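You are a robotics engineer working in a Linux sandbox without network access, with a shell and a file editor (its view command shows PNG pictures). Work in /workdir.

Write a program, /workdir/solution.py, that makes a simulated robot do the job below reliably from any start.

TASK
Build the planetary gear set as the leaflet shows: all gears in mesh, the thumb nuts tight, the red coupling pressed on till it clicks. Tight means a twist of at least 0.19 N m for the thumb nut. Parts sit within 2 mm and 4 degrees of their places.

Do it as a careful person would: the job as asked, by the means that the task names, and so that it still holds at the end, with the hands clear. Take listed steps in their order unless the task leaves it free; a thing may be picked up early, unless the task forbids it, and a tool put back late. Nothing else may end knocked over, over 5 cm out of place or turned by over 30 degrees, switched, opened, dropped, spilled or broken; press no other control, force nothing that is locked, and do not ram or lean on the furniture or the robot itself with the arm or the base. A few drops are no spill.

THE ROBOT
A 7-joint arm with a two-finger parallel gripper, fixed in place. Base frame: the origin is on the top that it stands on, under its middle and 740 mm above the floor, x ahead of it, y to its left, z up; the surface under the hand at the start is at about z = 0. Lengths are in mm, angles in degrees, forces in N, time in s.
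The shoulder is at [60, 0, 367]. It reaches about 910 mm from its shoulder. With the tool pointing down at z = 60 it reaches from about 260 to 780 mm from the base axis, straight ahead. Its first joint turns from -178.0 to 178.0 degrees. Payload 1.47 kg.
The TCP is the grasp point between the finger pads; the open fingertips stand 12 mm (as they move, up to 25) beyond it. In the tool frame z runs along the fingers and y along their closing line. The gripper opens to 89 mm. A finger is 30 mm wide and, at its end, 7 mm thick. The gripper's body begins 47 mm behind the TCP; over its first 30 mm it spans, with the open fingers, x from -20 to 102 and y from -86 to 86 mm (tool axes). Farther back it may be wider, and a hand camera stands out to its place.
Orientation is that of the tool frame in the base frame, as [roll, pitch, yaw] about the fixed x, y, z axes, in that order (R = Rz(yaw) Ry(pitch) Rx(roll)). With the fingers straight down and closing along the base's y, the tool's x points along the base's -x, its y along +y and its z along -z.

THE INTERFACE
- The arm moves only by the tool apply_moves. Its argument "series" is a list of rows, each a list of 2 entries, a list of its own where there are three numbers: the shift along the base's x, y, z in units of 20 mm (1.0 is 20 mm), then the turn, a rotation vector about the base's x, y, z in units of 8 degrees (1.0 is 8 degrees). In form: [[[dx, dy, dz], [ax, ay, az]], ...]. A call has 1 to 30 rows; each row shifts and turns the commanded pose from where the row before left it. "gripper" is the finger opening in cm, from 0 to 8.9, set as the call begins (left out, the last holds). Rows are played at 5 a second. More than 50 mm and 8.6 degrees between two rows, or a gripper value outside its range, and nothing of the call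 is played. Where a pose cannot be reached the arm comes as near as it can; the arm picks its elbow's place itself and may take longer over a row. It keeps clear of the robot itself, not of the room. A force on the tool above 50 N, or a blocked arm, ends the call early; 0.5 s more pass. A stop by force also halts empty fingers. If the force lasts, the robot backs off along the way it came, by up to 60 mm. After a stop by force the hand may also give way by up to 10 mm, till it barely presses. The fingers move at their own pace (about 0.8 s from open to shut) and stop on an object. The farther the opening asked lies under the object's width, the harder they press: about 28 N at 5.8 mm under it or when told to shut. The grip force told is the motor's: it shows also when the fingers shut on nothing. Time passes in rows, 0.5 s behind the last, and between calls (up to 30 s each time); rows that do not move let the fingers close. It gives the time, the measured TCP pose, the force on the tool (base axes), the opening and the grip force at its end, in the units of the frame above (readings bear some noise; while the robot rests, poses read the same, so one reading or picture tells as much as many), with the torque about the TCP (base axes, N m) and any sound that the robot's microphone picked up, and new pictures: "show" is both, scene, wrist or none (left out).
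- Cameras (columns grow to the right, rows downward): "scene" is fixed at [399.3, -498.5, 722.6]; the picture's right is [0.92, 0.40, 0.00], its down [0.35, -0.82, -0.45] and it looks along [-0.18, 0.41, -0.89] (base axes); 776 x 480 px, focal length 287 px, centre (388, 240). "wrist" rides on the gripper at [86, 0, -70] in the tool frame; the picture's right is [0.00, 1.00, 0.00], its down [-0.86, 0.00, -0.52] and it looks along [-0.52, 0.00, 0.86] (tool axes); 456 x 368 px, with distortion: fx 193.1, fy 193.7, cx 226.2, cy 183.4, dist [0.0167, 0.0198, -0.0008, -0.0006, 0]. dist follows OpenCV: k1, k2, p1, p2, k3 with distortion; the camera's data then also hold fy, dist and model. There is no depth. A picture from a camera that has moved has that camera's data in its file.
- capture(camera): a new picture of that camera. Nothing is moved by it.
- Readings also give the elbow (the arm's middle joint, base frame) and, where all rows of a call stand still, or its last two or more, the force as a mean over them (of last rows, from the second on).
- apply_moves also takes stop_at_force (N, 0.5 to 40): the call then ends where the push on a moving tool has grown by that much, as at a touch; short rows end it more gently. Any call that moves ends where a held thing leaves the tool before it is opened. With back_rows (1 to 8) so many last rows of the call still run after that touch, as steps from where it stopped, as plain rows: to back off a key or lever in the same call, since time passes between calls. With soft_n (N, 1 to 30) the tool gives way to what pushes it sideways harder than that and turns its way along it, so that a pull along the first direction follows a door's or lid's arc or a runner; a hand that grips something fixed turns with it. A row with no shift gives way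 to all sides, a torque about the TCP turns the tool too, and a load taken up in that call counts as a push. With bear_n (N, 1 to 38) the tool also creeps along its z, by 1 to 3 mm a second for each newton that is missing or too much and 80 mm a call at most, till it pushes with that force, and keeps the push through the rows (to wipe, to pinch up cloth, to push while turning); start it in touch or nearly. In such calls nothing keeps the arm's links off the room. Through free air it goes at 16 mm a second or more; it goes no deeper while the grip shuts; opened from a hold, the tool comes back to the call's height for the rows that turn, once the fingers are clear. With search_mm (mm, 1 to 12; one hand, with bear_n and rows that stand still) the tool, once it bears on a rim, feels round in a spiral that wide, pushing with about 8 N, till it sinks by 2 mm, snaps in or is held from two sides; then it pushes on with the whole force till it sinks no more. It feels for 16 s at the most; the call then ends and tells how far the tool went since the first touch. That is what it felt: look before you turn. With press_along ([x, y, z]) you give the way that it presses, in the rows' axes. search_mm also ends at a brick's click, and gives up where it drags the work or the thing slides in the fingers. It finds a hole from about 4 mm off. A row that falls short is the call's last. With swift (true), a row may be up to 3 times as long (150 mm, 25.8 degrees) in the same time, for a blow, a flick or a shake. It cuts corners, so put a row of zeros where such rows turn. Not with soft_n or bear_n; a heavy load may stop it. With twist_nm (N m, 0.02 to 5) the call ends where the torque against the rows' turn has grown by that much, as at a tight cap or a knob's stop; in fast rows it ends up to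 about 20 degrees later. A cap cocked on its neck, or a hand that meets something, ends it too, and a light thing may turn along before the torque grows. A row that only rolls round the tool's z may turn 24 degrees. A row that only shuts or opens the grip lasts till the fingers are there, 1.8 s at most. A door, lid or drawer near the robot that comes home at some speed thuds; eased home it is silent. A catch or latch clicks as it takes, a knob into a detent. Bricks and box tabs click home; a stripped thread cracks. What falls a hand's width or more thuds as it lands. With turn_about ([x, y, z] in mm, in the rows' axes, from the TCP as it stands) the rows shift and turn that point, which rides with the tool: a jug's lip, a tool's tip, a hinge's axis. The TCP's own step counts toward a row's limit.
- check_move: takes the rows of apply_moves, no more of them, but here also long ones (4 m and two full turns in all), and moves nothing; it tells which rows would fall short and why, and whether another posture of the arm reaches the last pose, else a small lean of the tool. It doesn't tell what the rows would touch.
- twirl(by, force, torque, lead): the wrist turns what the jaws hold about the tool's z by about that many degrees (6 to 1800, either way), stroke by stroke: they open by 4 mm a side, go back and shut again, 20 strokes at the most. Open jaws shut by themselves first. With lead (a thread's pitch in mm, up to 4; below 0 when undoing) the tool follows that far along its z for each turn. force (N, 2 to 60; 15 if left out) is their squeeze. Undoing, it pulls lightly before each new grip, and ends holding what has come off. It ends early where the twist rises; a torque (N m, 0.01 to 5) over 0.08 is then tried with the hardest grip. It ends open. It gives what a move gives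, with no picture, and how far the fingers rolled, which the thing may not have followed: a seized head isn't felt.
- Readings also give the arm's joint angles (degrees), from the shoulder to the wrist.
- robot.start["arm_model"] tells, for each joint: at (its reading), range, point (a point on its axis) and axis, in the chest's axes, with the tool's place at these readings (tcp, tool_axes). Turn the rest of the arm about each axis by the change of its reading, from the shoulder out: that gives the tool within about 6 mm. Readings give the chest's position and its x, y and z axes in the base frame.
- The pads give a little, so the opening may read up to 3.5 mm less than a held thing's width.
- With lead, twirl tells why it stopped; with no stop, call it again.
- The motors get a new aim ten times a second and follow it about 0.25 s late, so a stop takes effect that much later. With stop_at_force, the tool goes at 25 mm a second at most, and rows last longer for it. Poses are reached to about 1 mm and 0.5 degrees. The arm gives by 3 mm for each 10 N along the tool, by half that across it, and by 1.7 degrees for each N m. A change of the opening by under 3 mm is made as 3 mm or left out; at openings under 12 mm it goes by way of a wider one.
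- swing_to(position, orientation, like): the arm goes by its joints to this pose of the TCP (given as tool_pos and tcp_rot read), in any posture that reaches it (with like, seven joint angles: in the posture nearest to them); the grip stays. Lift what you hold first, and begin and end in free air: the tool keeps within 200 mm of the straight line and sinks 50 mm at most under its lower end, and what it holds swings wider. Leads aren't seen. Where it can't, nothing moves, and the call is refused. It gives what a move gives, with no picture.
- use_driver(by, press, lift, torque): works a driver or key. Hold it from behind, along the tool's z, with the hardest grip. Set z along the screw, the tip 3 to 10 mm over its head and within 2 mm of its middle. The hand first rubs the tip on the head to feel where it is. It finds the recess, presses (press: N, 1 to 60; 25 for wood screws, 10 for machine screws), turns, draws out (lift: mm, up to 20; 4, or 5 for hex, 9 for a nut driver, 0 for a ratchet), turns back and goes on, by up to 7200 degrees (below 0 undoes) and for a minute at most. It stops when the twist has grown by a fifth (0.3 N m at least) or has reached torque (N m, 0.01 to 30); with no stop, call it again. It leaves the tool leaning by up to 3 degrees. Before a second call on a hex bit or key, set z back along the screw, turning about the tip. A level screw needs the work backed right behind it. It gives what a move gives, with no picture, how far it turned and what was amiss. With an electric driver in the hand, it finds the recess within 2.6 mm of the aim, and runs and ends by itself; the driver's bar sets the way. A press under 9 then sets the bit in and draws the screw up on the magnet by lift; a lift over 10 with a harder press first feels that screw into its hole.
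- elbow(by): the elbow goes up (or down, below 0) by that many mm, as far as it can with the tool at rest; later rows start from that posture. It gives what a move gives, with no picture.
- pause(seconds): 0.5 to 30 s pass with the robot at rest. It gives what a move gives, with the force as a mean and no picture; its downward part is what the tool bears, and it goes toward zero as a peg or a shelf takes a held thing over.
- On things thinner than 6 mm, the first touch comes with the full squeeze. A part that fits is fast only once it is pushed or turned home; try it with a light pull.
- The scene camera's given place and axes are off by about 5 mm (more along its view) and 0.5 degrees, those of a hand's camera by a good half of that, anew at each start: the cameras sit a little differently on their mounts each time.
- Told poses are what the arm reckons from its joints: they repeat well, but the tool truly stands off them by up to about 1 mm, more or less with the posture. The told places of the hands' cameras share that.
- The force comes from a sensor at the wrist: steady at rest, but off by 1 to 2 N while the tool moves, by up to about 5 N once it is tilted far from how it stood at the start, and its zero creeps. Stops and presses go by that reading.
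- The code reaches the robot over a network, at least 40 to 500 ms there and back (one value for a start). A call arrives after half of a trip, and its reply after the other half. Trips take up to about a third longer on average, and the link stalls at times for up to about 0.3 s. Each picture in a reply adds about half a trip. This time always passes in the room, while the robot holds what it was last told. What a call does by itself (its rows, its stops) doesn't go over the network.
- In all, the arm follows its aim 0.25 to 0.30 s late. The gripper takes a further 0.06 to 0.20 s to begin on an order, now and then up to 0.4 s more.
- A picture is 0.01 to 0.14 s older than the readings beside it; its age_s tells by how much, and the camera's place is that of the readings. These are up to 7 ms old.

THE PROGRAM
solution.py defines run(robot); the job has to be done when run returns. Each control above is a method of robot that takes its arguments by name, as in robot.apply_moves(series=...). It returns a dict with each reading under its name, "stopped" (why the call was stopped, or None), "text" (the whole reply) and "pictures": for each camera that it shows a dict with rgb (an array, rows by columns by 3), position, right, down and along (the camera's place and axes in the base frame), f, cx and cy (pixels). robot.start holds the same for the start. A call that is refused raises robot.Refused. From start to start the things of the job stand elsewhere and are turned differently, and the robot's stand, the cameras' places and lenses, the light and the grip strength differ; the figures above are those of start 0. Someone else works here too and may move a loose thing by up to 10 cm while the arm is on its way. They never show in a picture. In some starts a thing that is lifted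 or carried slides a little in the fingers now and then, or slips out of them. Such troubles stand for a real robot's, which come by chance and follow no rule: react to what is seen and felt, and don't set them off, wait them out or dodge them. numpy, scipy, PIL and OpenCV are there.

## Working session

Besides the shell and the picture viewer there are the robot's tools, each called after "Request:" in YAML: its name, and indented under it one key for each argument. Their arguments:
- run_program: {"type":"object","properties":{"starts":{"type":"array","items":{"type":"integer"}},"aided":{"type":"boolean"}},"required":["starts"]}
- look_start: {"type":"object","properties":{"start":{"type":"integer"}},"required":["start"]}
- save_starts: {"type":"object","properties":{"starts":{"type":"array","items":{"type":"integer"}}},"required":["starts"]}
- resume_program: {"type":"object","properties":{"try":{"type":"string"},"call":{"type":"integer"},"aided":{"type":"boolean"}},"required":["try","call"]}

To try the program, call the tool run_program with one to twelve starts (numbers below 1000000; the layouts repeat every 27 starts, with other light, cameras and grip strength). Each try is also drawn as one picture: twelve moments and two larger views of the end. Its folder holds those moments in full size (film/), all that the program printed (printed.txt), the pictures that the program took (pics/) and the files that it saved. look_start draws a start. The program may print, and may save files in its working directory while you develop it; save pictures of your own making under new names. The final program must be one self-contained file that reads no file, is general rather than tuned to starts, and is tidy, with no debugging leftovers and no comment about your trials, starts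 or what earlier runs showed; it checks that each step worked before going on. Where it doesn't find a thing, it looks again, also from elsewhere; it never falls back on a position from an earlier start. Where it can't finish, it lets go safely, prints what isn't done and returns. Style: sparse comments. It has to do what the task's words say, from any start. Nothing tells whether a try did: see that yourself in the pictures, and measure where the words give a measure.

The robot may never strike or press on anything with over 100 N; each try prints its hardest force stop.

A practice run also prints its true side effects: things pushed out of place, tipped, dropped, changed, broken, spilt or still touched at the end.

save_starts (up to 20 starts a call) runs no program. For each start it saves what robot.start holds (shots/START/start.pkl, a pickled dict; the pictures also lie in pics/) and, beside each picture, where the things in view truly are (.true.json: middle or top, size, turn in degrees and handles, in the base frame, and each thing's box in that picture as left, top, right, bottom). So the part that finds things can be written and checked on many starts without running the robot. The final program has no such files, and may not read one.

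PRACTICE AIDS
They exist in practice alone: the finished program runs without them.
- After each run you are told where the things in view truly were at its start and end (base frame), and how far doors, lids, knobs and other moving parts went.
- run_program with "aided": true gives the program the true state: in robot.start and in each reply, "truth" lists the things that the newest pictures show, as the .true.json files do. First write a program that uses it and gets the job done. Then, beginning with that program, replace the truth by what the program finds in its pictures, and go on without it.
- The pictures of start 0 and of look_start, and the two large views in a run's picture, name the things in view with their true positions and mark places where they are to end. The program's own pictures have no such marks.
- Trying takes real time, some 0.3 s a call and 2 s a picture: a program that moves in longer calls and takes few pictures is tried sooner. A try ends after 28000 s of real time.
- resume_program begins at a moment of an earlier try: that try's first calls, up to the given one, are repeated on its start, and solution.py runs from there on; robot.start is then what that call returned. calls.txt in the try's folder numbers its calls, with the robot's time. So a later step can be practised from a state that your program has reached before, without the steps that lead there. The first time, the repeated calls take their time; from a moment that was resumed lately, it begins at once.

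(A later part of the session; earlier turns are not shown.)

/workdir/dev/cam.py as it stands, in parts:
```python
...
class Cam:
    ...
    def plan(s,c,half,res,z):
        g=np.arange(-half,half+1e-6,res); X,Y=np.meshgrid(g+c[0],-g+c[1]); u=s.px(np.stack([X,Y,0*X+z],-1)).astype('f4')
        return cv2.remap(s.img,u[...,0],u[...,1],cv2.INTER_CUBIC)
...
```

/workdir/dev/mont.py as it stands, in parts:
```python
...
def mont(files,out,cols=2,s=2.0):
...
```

Request:
run_program:
  starts: [0,2,5,14,20,22]
  aided: true

```text
start 0: the program ran to its end; ended at 56 s after 36 calls; force stops 0; side effects: none; picture: runs/009_start0/film.png
truly, at the start (base frame, mm): planet carrier middle [400.0, -307.0, 32.0], turned -45.0 degrees; ring gear middle [137.0, -266.0, 7.0], turned -155.0 degrees; planet pin middle [412.0, -170.0, 25.0], turned -94.0 degrees; planet gear middle [529.0, -375.0, 12.0], turned 95.0 degrees; planet pin middle [325.0, -470.0, 25.0], turned 173.0 degrees; planet gear middle [438.0, -539.0, 12.0], turned 48.0 degrees; planet pin middle [526.0, -245.0, 25.0], turned 109.0 degrees; planet gear middle [700.0, -389.0, 12.0], turned -36.0 degrees; bronze bush middle [380.0, -81.0, 7.0], turned -143.0 degrees; sun gear middle [597.0, -561.0, 35.0], turned 164.0 degrees; carrier cover middle [209.0, -25.0, 9.0], turned 113.0 degrees; thumb nut middle [585.0, -269.0, 12.0], turned 15.0 degrees; thumb nut middle [284.0, -408.0, 12.0], turned 174.0 degrees; thumb nut middle [394.0, -501.0, 12.0], turned -53.0 degrees; drive coupling middle [300.0, -186.0, 13.0], turned -171.0 degrees; leaflet middle [650.0, -138.0, 133.0], turned -44.0 degrees
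truly, at the end (base frame, mm): planet carrier middle [400.0, -307.0, 32.0], turned -45.0 degrees; ring gear middle [137.0, -266.0, 7.0], turned -155.0 degrees; planet gear middle [529.0, -375.0, 12.0], turned 95.0 degrees; planet pin middle [325.0, -470.0, 25.0], turned 173.0 degrees; planet gear middle [438.0, -539.0, 12.0], turned 48.0 degrees; planet pin middle [526.0, -245.0, 25.0], turned 109.0 degrees; planet gear middle [700.0, -389.0, 12.0], turned -36.0 degrees; sun gear middle [597.0, -561.0, 35.0], turned 164.0 degrees; carrier cover middle [209.0, -25.0, 9.0], turned 113.0 degrees; thumb nut middle [585.0, -269.0, 12.0], turned 15.0 degrees; thumb nut middle [284.0, -408.0, 12.0], turned 174.0 degrees; thumb nut middle [394.0, -501.0, 12.0], turned -53.0 degrees; drive coupling middle [300.0, -186.0, 13.0], turned -171.0 degrees; leaflet middle [650.0, -138.0, 133.0], turned -44.0 degrees
0 [391.6, -320.2, 90.3] [-179.8, 0.2, 58.1]
0 [391.6, -320.2, 90.3] [-179.8, 0.2, 58.1]
0.2 [391.6, -320.2, 90.3] [-179.8, 0.2, 58.1]
0.2 [392.4, -319.8, 91.5] [-179.8, 0.2, 58.6]
0.2 [392.3, -319.8, 91.4] [-179.8, 0.2, 58.6]
0.2 [392.3, -319.8, 91.4] [-179.8, 0.2, 58.6]
-0.2 [392.3, -319.8, 91.4] [-179.8, 0.2, 58.6]
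-0.2 [392.3, -319.8, 91.4] [-179.8, 0.2, 58.6]
-0.2 [392.5, -319.7, 90.2] [-179.8, 0.2, 58.1]
1 [392.4, -319.7, 91.6] [-179.8, 0.2, 59.1]
1 [393.6, -319.9, 92.7] [-179.8, 0.2, 60.1]
-1 [392.5, -319.3, 91.7] [-179.8, 0.2, 59.1]
-1 [391.6, -319.9, 90.5] [-179.8, 0.2, 58.3]
0 [391.6, -319.8, 90.5] [-179.8, 0.2, 58.4]
59 18:39:16

start 2: the program ran to its end; ended at 35 s after 22 calls; force stops 0; side effects: none; picture: runs/009_start2/film.png
truly, at the start (base frame, mm): planet carrier middle [530.0, -41.0, 32.0], turned 167.0 degrees; ring gear middle [708.0, 37.0, 7.0], turned 90.0 degrees; planet pin middle [559.0, -179.0, 25.0], turned 32.0 degrees; planet gear middle [339.0, 23.0, 12.0], turned 143.0 degrees; planet pin middle [401.0, -88.0, 25.0], turned 90.0 degrees; planet gear middle [175.0, -10.0, 12.0], turned -10.0 degrees; planet pin middle [403.0, -219.0, 25.0], turned -79.0 degrees; planet gear middle [270.0, -213.0, 12.0], turned -58.0 degrees; bronze bush middle [699.0, -90.0, 7.0], turned 178.0 degrees; sun gear middle [184.0, -150.0, 40.0], turned 180.0 degrees; carrier cover middle [711.0, -257.0, 9.0], turned 103.0 degrees; thumb nut middle [434.0, -173.0, 12.0], turned 174.0 degrees; thumb nut middle [561.0, 104.0, 12.0], turned 135.0 degrees; thumb nut middle [396.0, -38.0, 12.0], turned 73.0 degrees; drive coupling middle [857.0, 17.0, 13.0], turned -138.0 degrees; leaflet middle [407.0, -372.0, 133.0], turned 178.0 degrees
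truly, at the end (base frame, mm): planet carrier middle [530.0, -41.0, 32.0], turned 167.0 degrees; ring gear middle [708.0, 37.0, 7.0], turned 90.0 degrees; planet pin middle [559.0, -179.0, 25.0], turned 32.0 degrees; planet gear middle [339.0, 23.0, 12.0], turned 143.0 degrees; planet pin middle [401.0, -88.0, 25.0], turned 90.0 degrees; planet gear middle [175.0, -10.0, 12.0], turned -10.0 degrees; planet pin middle [403.0, -219.0, 25.0], turned -79.0 degrees; planet gear middle [270.0, -213.0, 12.0], turned -58.0 degrees; bronze bush middle [699.0, -90.0, 7.0], turned 178.0 degrees; sun gear middle [184.0, -150.0, 40.0], turned 180.0 degrees; carrier cover middle [711.0, -257.0, 9.0], turned 103.0 degrees; thumb nut middle [434.0, -173.0, 12.0], turned 174.0 degrees; thumb nut middle [561.0, 104.0, 12.0], turned 135.0 degrees; thumb nut middle [396.0, -38.0, 12.0], turned 73.0 degrees; drive coupling middle [857.0, 17.0, 13.0], turned -138.0 degrees; leaflet middle [407.0, -372.0, 133.0], turned 178.0 degrees
40 18:38:30

start 5: the program ran to its end; ended at 43 s after 22 calls; force stops 0; side effects: none; picture: runs/009_start5/film.png
truly, at the start (base frame, mm): planet carrier middle [476.0, 104.0, 32.0], turned 22.0 degrees; ring gear middle [333.0, -95.0, 7.0], turned 29.0 degrees; planet pin middle [511.0, -133.0, 25.0], turned -108.0 degrees; planet gear middle [663.0, -8.0, 12.0], turned 102.0 degrees; planet pin middle [624.0, 70.0, 25.0], turned -113.0 degrees; planet gear middle [524.0, -70.0, 12.0], turned 26.0 degrees; planet pin middle [770.0, -86.0, 25.0], turned 49.0 degrees; planet gear middle [829.0, 30.0, 12.0], turned 76.0 degrees; bronze bush middle [172.0, -20.0, 7.0], turned -55.0 degrees; sun gear middle [748.0,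 239.0, 35.0], turned -32.0 degrees; carrier cover middle [223.0, 146.0, 9.0], turned -162.0 degrees; thumb nut middle [707.0, 73.0, 12.0], turned -106.0 degrees; thumb nut middle [598.0, -123.0, 12.0], turned 11.0 degrees; thumb nut middle [673.0, -102.0, 12.0], turned 85.0 degrees; drive coupling middle [345.0, 148.0, 13.0], turned -23.0 degrees; leaflet middle [477.0, 347.0, 133.0], turned 1.0 degrees
truly, at the end (base frame, mm): planet carrier middle [476.0, 104.0, 32.0], turned 22.0 degrees; ring gear middle [333.0, -95.0, 7.0], turned 29.0 degrees; planet pin middle [511.0, -133.0, 25.0], turned -108.0 degrees; planet gear middle [663.0, -8.0, 12.0], turned 102.0 degrees; planet pin middle [624.0, 70.0, 25.0], turned -113.0 degrees; planet gear middle [524.0, -70.0, 12.0], turned 26.0 degrees; planet pin middle [770.0, -86.0, 25.0], turned 49.0 degrees; planet gear middle [829.0, 30.0, 12.0], turned 76.0 degrees; bronze bush middle [172.0, -20.0, 7.0], turned -55.0 degrees; sun gear middle [748.0, 239.0, 35.0], turned -32.0 degrees; carrier cover middle [223.0, 146.0, 9.0], turned -162.0 degrees; thumb nut middle [707.0, 73.0, 12.0], turned -106.0 degrees; thumb nut middle [598.0, -123.0, 12.0], turned 11.0 degrees; thumb nut middle [673.0, -102.0, 12.0], turned 85.0 degrees; drive coupling middle [345.0, 148.0, 13.0], turned -23.0 degrees; leaflet middle [477.0, 347.0, 133.0], turned 1.0 degrees
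46 18:38:35

start 14: the program ran to its end; ended at 43 s after 22 calls; force stops 0; side effects: none; picture: runs/009_start14/film.png
truly, at the start (base frame, mm): planet carrier middle [460.0, -26.0, 32.0], turned -84.0 degrees; ring gear middle [648.0, 13.0, 7.0], turned 98.0 degrees; planet pin middle [304.0, -253.0, 25.0], turned -94.0 degrees; planet gear middle [428.0, -153.0, 12.0], turned -12.0 degrees; planet pin middle [192.0, -259.0, 25.0], turned -10.0 degrees; planet gear middle [362.0, -186.0, 12.0], turned 89.0 degrees; planet pin middle [504.0, -183.0, 25.0], turned -56.0 degrees; planet gear middle [164.0, -104.0, 12.0], turned -72.0 degrees; bronze bush middle [346.0, -35.0, 7.0], turned 4.0 degrees; sun gear middle [295.0, -146.0, 35.0], turned -38.0 degrees; carrier cover middle [615.0, -189.0, 9.0], turned -156.0 degrees; thumb nut middle [225.0, -172.0, 12.0], turned -110.0 degrees; thumb nut middle [266.0, -51.0, 12.0], turned 147.0 degrees; thumb nut middle [210.0, 61.0, 12.0], turned 122.0 degrees; drive coupling middle [827.0, -76.0, 13.0], turned -168.0 degrees
truly, at the end (base frame, mm): planet carrier middle [460.0, -26.0, 32.0], turned -84.0 degrees; ring gear middle [648.0, 13.0, 7.0], turned 98.0 degrees; planet pin middle [304.0, -253.0, 25.0], turned -94.0 degrees; planet gear middle [428.0, -153.0, 12.0], turned -12.0 degrees; planet pin middle [192.0, -259.0, 25.0], turned -10.0 degrees; planet gear middle [362.0, -186.0, 12.0], turned 89.0 degrees; planet pin middle [504.0, -183.0, 25.0], turned -56.0 degrees; planet gear middle [164.0, -104.0, 12.0], turned -72.0 degrees; bronze bush middle [346.0, -35.0, 7.0], turned 4.0 degrees; sun gear middle [295.0, -146.0, 35.0], turned -38.0 degrees; carrier cover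 middle [615.0, -189.0, 9.0], turned -156.0 degrees; thumb nut middle [225.0, -172.0, 12.0], turned -110.0 degrees; thumb nut middle [266.0, -51.0, 12.0], turned 147.0 degrees; thumb nut middle [210.0, 61.0, 12.0], turned 122.0 degrees; drive coupling middle [827.0, -76.0, 13.0], turned -168.0 degrees; leaflet middle [382.0, -411.0, 133.0], turned -177.0 degrees
47 18:38:35

start 20: the program ran to its end; ended at 41 s after 22 calls; force stops 0; side effects: none; picture: runs/009_start20/film.png
truly, at the start (base frame, mm): planet carrier middle [491.0, 42.0, 32.0], turned 178.0 degrees; ring gear middle [673.0, 6.0, 7.0], turned -110.0 degrees; planet pin middle [505.0, 165.0, 25.0], turned 132.0 degrees; planet gear middle [291.0, 124.0, 12.0], turned -15.0 degrees; planet pin middle [158.0, 19.0, 25.0], turned 26.0 degrees; planet gear middle [406.0, 222.0, 12.0], turned -114.0 degrees; planet pin middle [378.0, -85.0, 25.0], turned -18.0 degrees; planet gear middle [303.0, -103.0, 12.0], turned 29.0 degrees; bronze bush middle [320.0, 29.0, 7.0], turned -3.0 degrees; sun gear middle [248.0, 31.0, 35.0], turned -34.0 degrees; carrier cover middle [846.0, 52.0, 9.0], turned -180.0 degrees; thumb nut middle [436.0, -106.0, 12.0], turned -171.0 degrees; thumb nut middle [607.0, 138.0, 12.0], turned 147.0 degrees; thumb nut middle [245.0, 181.0, 12.0], turned 1.0 degrees; drive coupling middle [651.0, 193.0, 13.0], turned 30.0 degrees
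truly, at the end (base frame, mm): planet carrier middle [491.0, 42.0, 32.0], turned 178.0 degrees; ring gear middle [673.0, 6.0, 7.0], turned -110.0 degrees; planet pin middle [505.0, 165.0, 25.0], turned 132.0 degrees; planet gear middle [291.0, 124.0, 12.0], turned -15.0 degrees; planet pin middle [158.0, 19.0, 25.0], turned 26.0 degrees; planet gear middle [406.0, 222.0, 12.0], turned -114.0 degrees; planet pin middle [378.0, -85.0, 25.0], turned -18.0 degrees; planet gear middle [303.0, -103.0, 12.0], turned 29.0 degrees; bronze bush middle [320.0, 29.0, 7.0], turned -3.0 degrees; sun gear middle [248.0, 31.0, 35.0], turned -34.0 degrees; carrier cover middle [846.0, 52.0, 9.0], turned -180.0 degrees; thumb nut middle [436.0, -106.0, 12.0], turned -171.0 degrees; thumb nut middle [607.0, 138.0, 12.0], turned 147.0 degrees; thumb nut middle [245.0, 181.0, 12.0], turned 1.0 degrees; drive coupling middle [651.0, 193.0, 13.0], turned 30.0 degrees; leaflet middle [432.0, -283.0, 133.0], turned -174.0 degrees
45 18:38:38

start 22: the program ran to its end; ended at 40 s after 22 calls; force stops 0; side effects: none; picture: runs/009_start22/film.png
truly, at the start (base frame, mm): planet carrier middle [548.0, -21.0, 32.0], turned -93.0 degrees; ring gear middle [740.0, 13.0, 7.0], turned 48.0 degrees; planet pin middle [314.0, 7.0, 25.0], turned 136.0 degrees; planet gear middle [370.0, -96.0, 12.0], turned 6.0 degrees; planet pin middle [546.0, -156.0, 25.0], turned -123.0 degrees; planet gear middle [472.0, -167.0, 12.0], turned 32.0 degrees; planet pin middle [245.0, -273.0, 9.0], turned 169.0 degrees; planet gear middle [283.0, -282.0, 12.0], turned 94.0 degrees; bronze bush middle [811.0, -160.0, 7.0], turned 146.0 degrees; sun gear middle [272.0, 75.0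, 35.0], turned 79.0 degrees; carrier cover middle [722.0, -164.0, 9.0], turned 103.0 degrees; thumb nut middle [243.0, -120.0, 12.0], turned 74.0 degrees; thumb nut middle [366.0, 12.0, 12.0], turned 95.0 degrees; thumb nut middle [442.0, -245.0, 12.0], turned 122.0 degrees; drive coupling middle [601.0, -168.0, 13.0], turned 137.0 degrees; leaflet middle [562.0, -423.0, 133.0], turned 180.0 degrees
truly, at the end (base frame, mm): planet carrier middle [548.0, -21.0, 32.0], turned -93.0 degrees; ring gear middle [740.0, 13.0, 7.0], turned 48.0 degrees; planet pin middle [314.0, 7.0, 25.0], turned 136.0 degrees; planet gear middle [370.0, -96.0, 12.0], turned 6.0 degrees; planet pin middle [546.0, -156.0, 25.0], turned -123.0 degrees; planet gear middle [472.0, -167.0, 12.0], turned 32.0 degrees; planet pin middle [245.0, -273.0, 9.0], turned 169.0 degrees; planet gear middle [283.0, -282.0, 12.0], turned 94.0 degrees; bronze bush middle [811.0, -160.0, 7.0], turned 146.0 degrees; sun gear middle [272.0, 75.0, 35.0], turned 79.0 degrees; carrier cover middle [722.0, -164.0, 9.0], turned 103.0 degrees; thumb nut middle [243.0, -120.0, 12.0], turned 74.0 degrees; thumb nut middle [366.0, 12.0, 12.0], turned 95.0 degrees; thumb nut middle [442.0, -245.0, 12.0], turned 122.0 degrees; drive coupling middle [601.0, -168.0, 13.0], turned 137.0 degrees; leaflet middle [562.0, -423.0, 133.0], turned 180.0 degrees
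42 18:38:57
```

```bash
cd /workdir; ls runs
```

```text
003_start10
004_start0
005_start0
006_start0
007_start0
008_start10
009_start0
009_start14
009_start2
009_start20
009_start22
009_start5
```

```bash
cd /workdir
python3 - <<'E'
import sys; sys.path.insert(0,'dev')
from cam import *; from mont import mont
T=[]
for s in (2,20,22):
    th,pics,out=pickle.load(open(f'runs/009_start{s}/survey.pkl','rb'))
    T+=[out[i][1]['rgb'][:335,:,::-1].copy() for i in (0,1,3,6)]
mont(T,'dev/a.png',4,1.05)
E
```

```text
(no output)
```

View /workdir/dev/a.png

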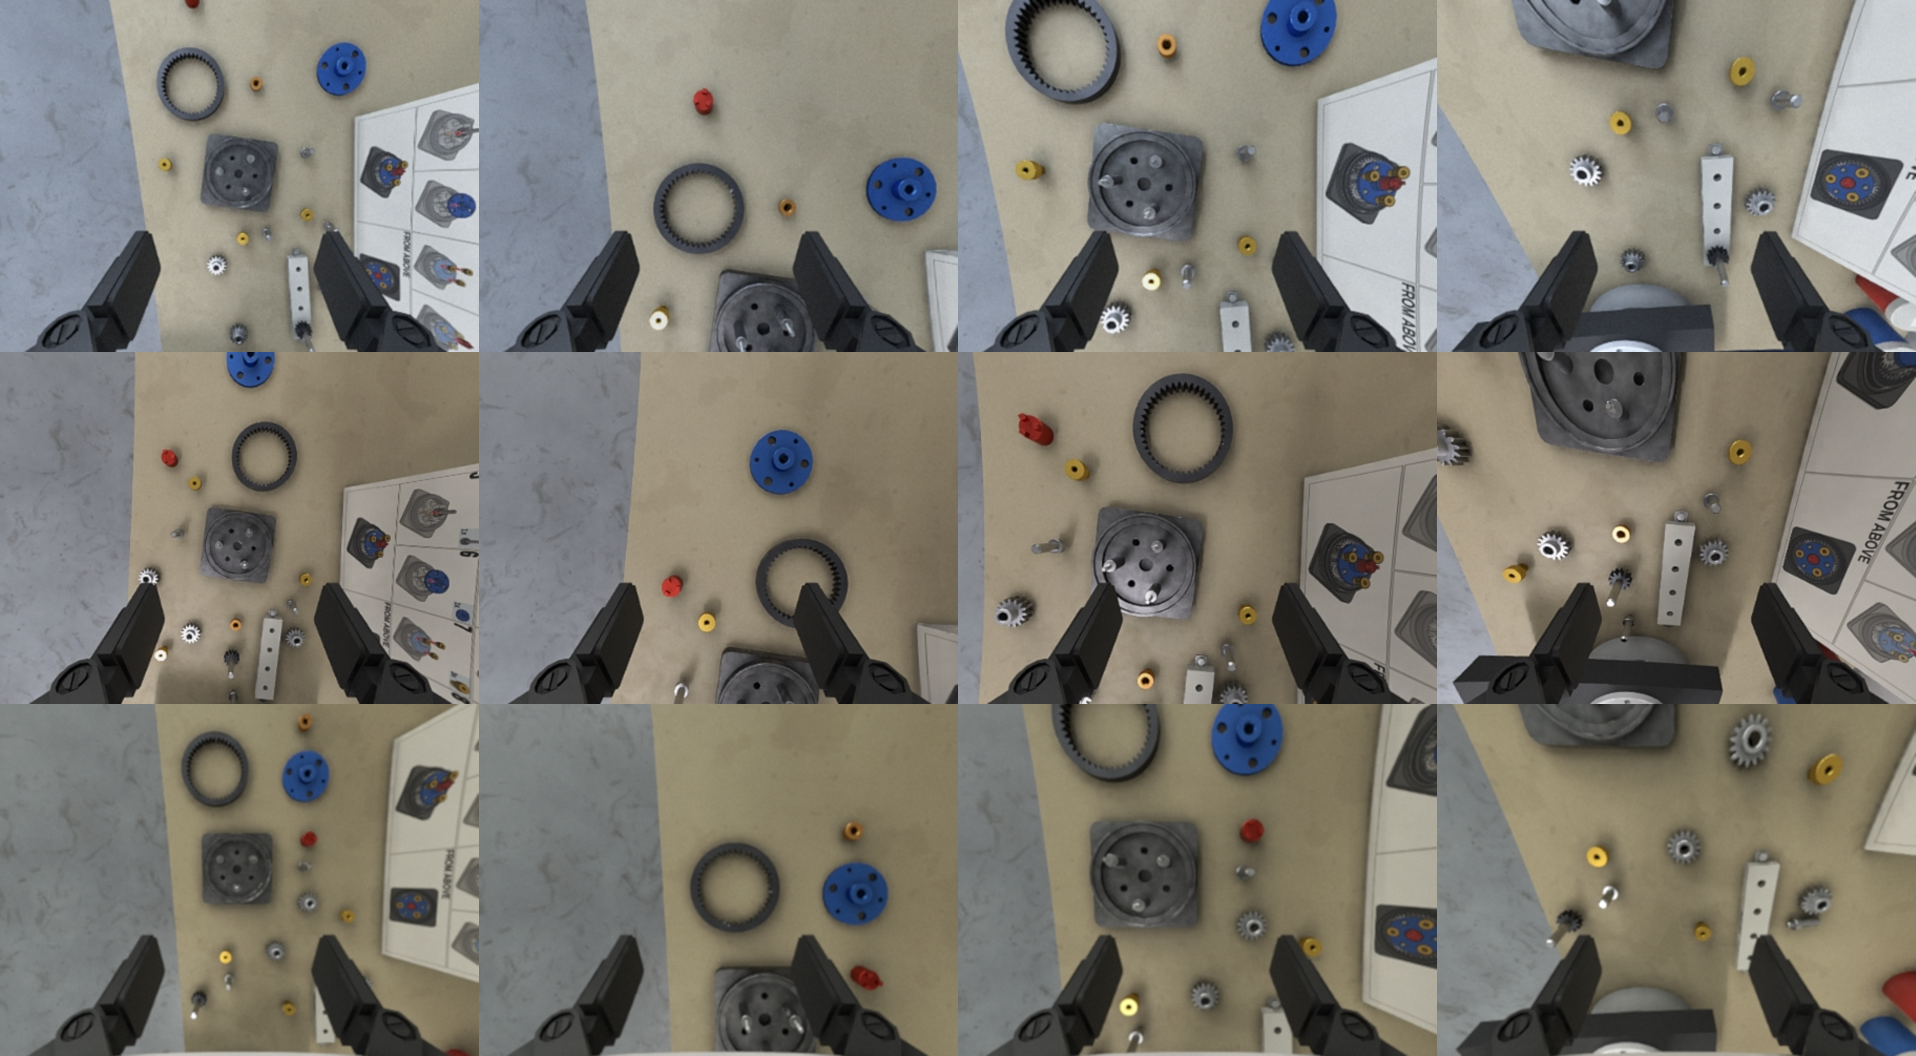

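```bash
cd /workdir; python3 - <<'E'
import sys,json; sys.path.insert(0,'dev')
from cam import *; from mont import mont
for i in range(27):
    t=json.load(open(f'shots/{i}/pics/000_scene.true.json'))['things']
    for x in t:
        if x['foot_top_z'][0]!=0: print(i,x['name'],x['centre'],x['foot_top_z'],x['tilt'])
    P=np.array([x['centre'][:2] for x in t if x['name']!='leaflet']); S=np.array([x['size'][0]/2 for x in t if x['name']!='leaflet'])
    D=np.linalg.norm(P[:,None]-P,axis=2)-S[:,None]-S+np.eye(len(P))*1e3; print(int(D.min()),end=' ')
T=[]
for s,src in ((0,'scene'),(10,'scene'),(3,'scene'),(8,'scene'),(20,6),(22,6)):
    p=pickle.load(open(f'shots/{s}/start.pkl','rb'))['pictures']['scene'] if src=='scene' else pickle.load(open(f'runs/009_start{s}/survey.pkl','rb'))[2][src][1]
    im=Cam(p).plan((0,0),280,1.,100)[...,::-1].copy()
    for k in range(-250,251,50):
        for j in range(-250,251,50): cv2.circle(im,(280+k,280+j),1+(k==0 and j==0)*2,(0,255,0),-1)
    T.append(im)
mont(T,'dev/a.png',3,1)
E
```

```text
24 29 2 sun gear [184.0, -150.0, 40.0] [5.0, 74.0] 0
27 27 4 sun gear [272.0, -50.0, 40.0] [5.0, 74.0] 0
25 33 23 38 21 32 10 sun gear [509.0, 450.0, 13.0] [-15.0, 42.0] 103
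25 34 30 13 sun gear [816.0, 150.0, 40.0] [5.0, 74.0] 0
30 14 thumb nut [225.0, -172.0, 12.0] [-1.0, 26.0] 4
30 23 36 20 25 24 39 33 22 planet pin [245.0, -273.0, 9.0] [-8.0, 26.0] 97
8 35 30 25 22 
```

View /workdir/dev/a.png

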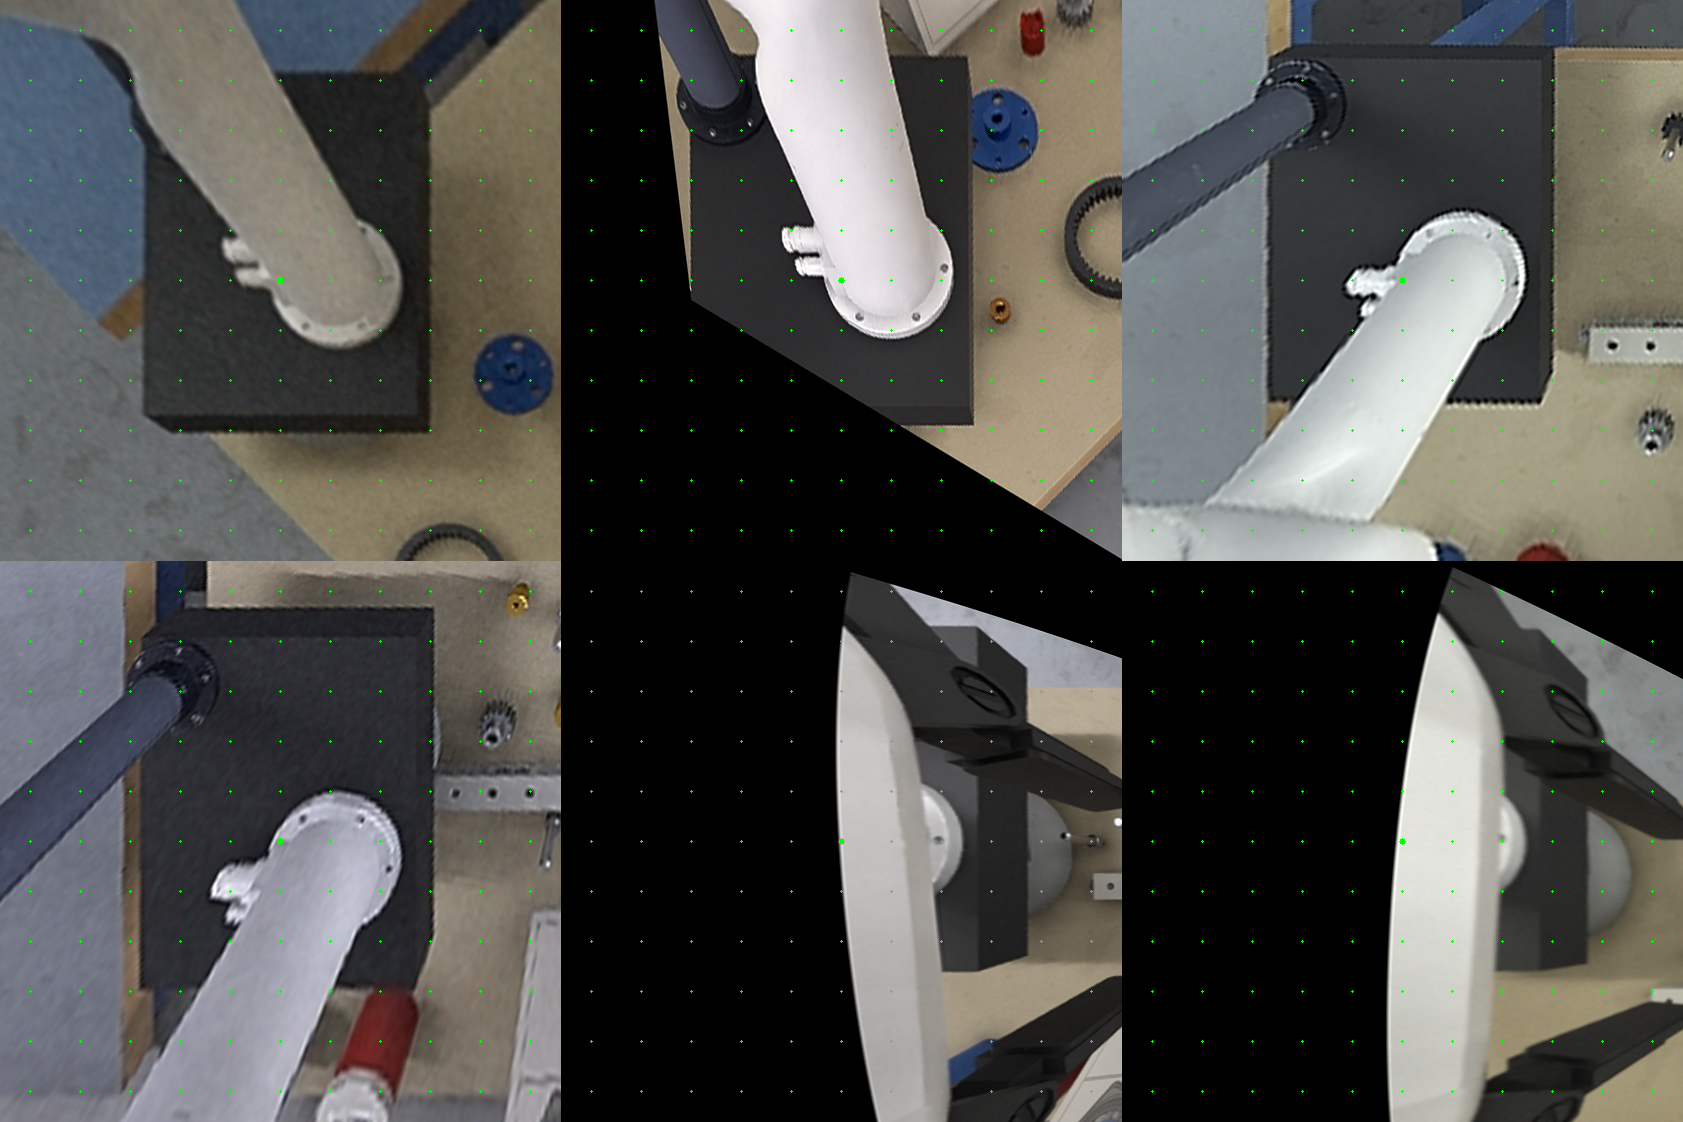

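```bash
cd /workdir
python3 - <<'E'
import sys,json; sys.path.insert(0,'dev')
from cam import *; from mont import mont
T=[]
for s in (0,2,5,14,20,22):
    th,pics,out=pickle.load(open(f'runs/009_start{s}/survey.pkl','rb'))
    st=''
    for i in (0,3,5,8):
        im=cv2.GaussianBlur(out[i][1]['rgb'].astype('f4'),(0,0),.7)+4
        a=np.log(im[...,0]/im[...,1]); b=np.log((im[...,0]+im[...,1])/2/im[...,2]); L=im.mean(2)
        m=(b>.12)&(b<.6)&(abs(a-.1)<.2)&(L>60)
        st+=' | a %.2f b %.2f(%.2f-%.2f) L %d'%(np.median(a[m]),np.median(b[m]),*np.percentile(b[m],[5,95]),np.median(L[m]))
        if i==5: 
            v=np.clip((b/np.median(b[m]))*128,0,255).astype('u1'); T.append(cv2.cvtColor(v,cv2.COLOR_GRAY2BGR)[:330])
    print(s,st, 'white', out[0][1]['rgb'][355:365,200:250].mean((0,1)).round())
mont(T,'dev/a.png',3,1.3)
E
```

```text
0  | a 0.08 b 0.26(0.12-0.32) L 153 | a 0.09 b 0.27(0.13-0.33) L 150 | a 0.08 b 0.27(0.13-0.32) L 134 | a 0.09 b 0.28(0.14-0.34) L 139 white [203. 193. 175.]
2  | a 0.03 b 0.13(0.12-0.16) L 142 | a 0.03 b 0.13(0.12-0.20) L 138 | a 0.03 b 0.13(0.12-0.15) L 131 | a 0.03 b 0.13(0.12-0.15) L 145 white [235. 242. 248.]
5  | a 0.08 b 0.23(0.18-0.27) L 155 | a 0.08 b 0.24(0.19-0.28) L 139 | a 0.08 b 0.24(0.19-0.28) L 135 | a 0.08 b 0.24(0.17-0.28) L 131 white [168. 165. 157.]
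14  | a 0.08 b 0.27(0.12-0.29) L 152 | a 0.08 b 0.27(0.12-0.29) L 135 | a 0.09 b 0.28(0.20-0.30) L 132 | a 0.08 b 0.27(0.21-0.29) L 130 white [225. 223. 214.]
20  | a 0.08 b 0.21(0.16-0.24) L 127 | a 0.08 b 0.20(0.17-0.24) L 128 | a 0.08 b 0.21(0.16-0.24) L 117 | a 0.08 b 0.21(0.16-0.24) L 120 white [206. 205. 206.]
22  | a 0.07 b 0.26(0.20-0.29) L 118 | a 0.07 b 0.26(0.21-0.28) L 116 | a 0.07 b 0.27(0.23-0.28) L 111 | a 0.07 b 0.26(0.22-0.27) L 123 white [229. 231. 225.]
```

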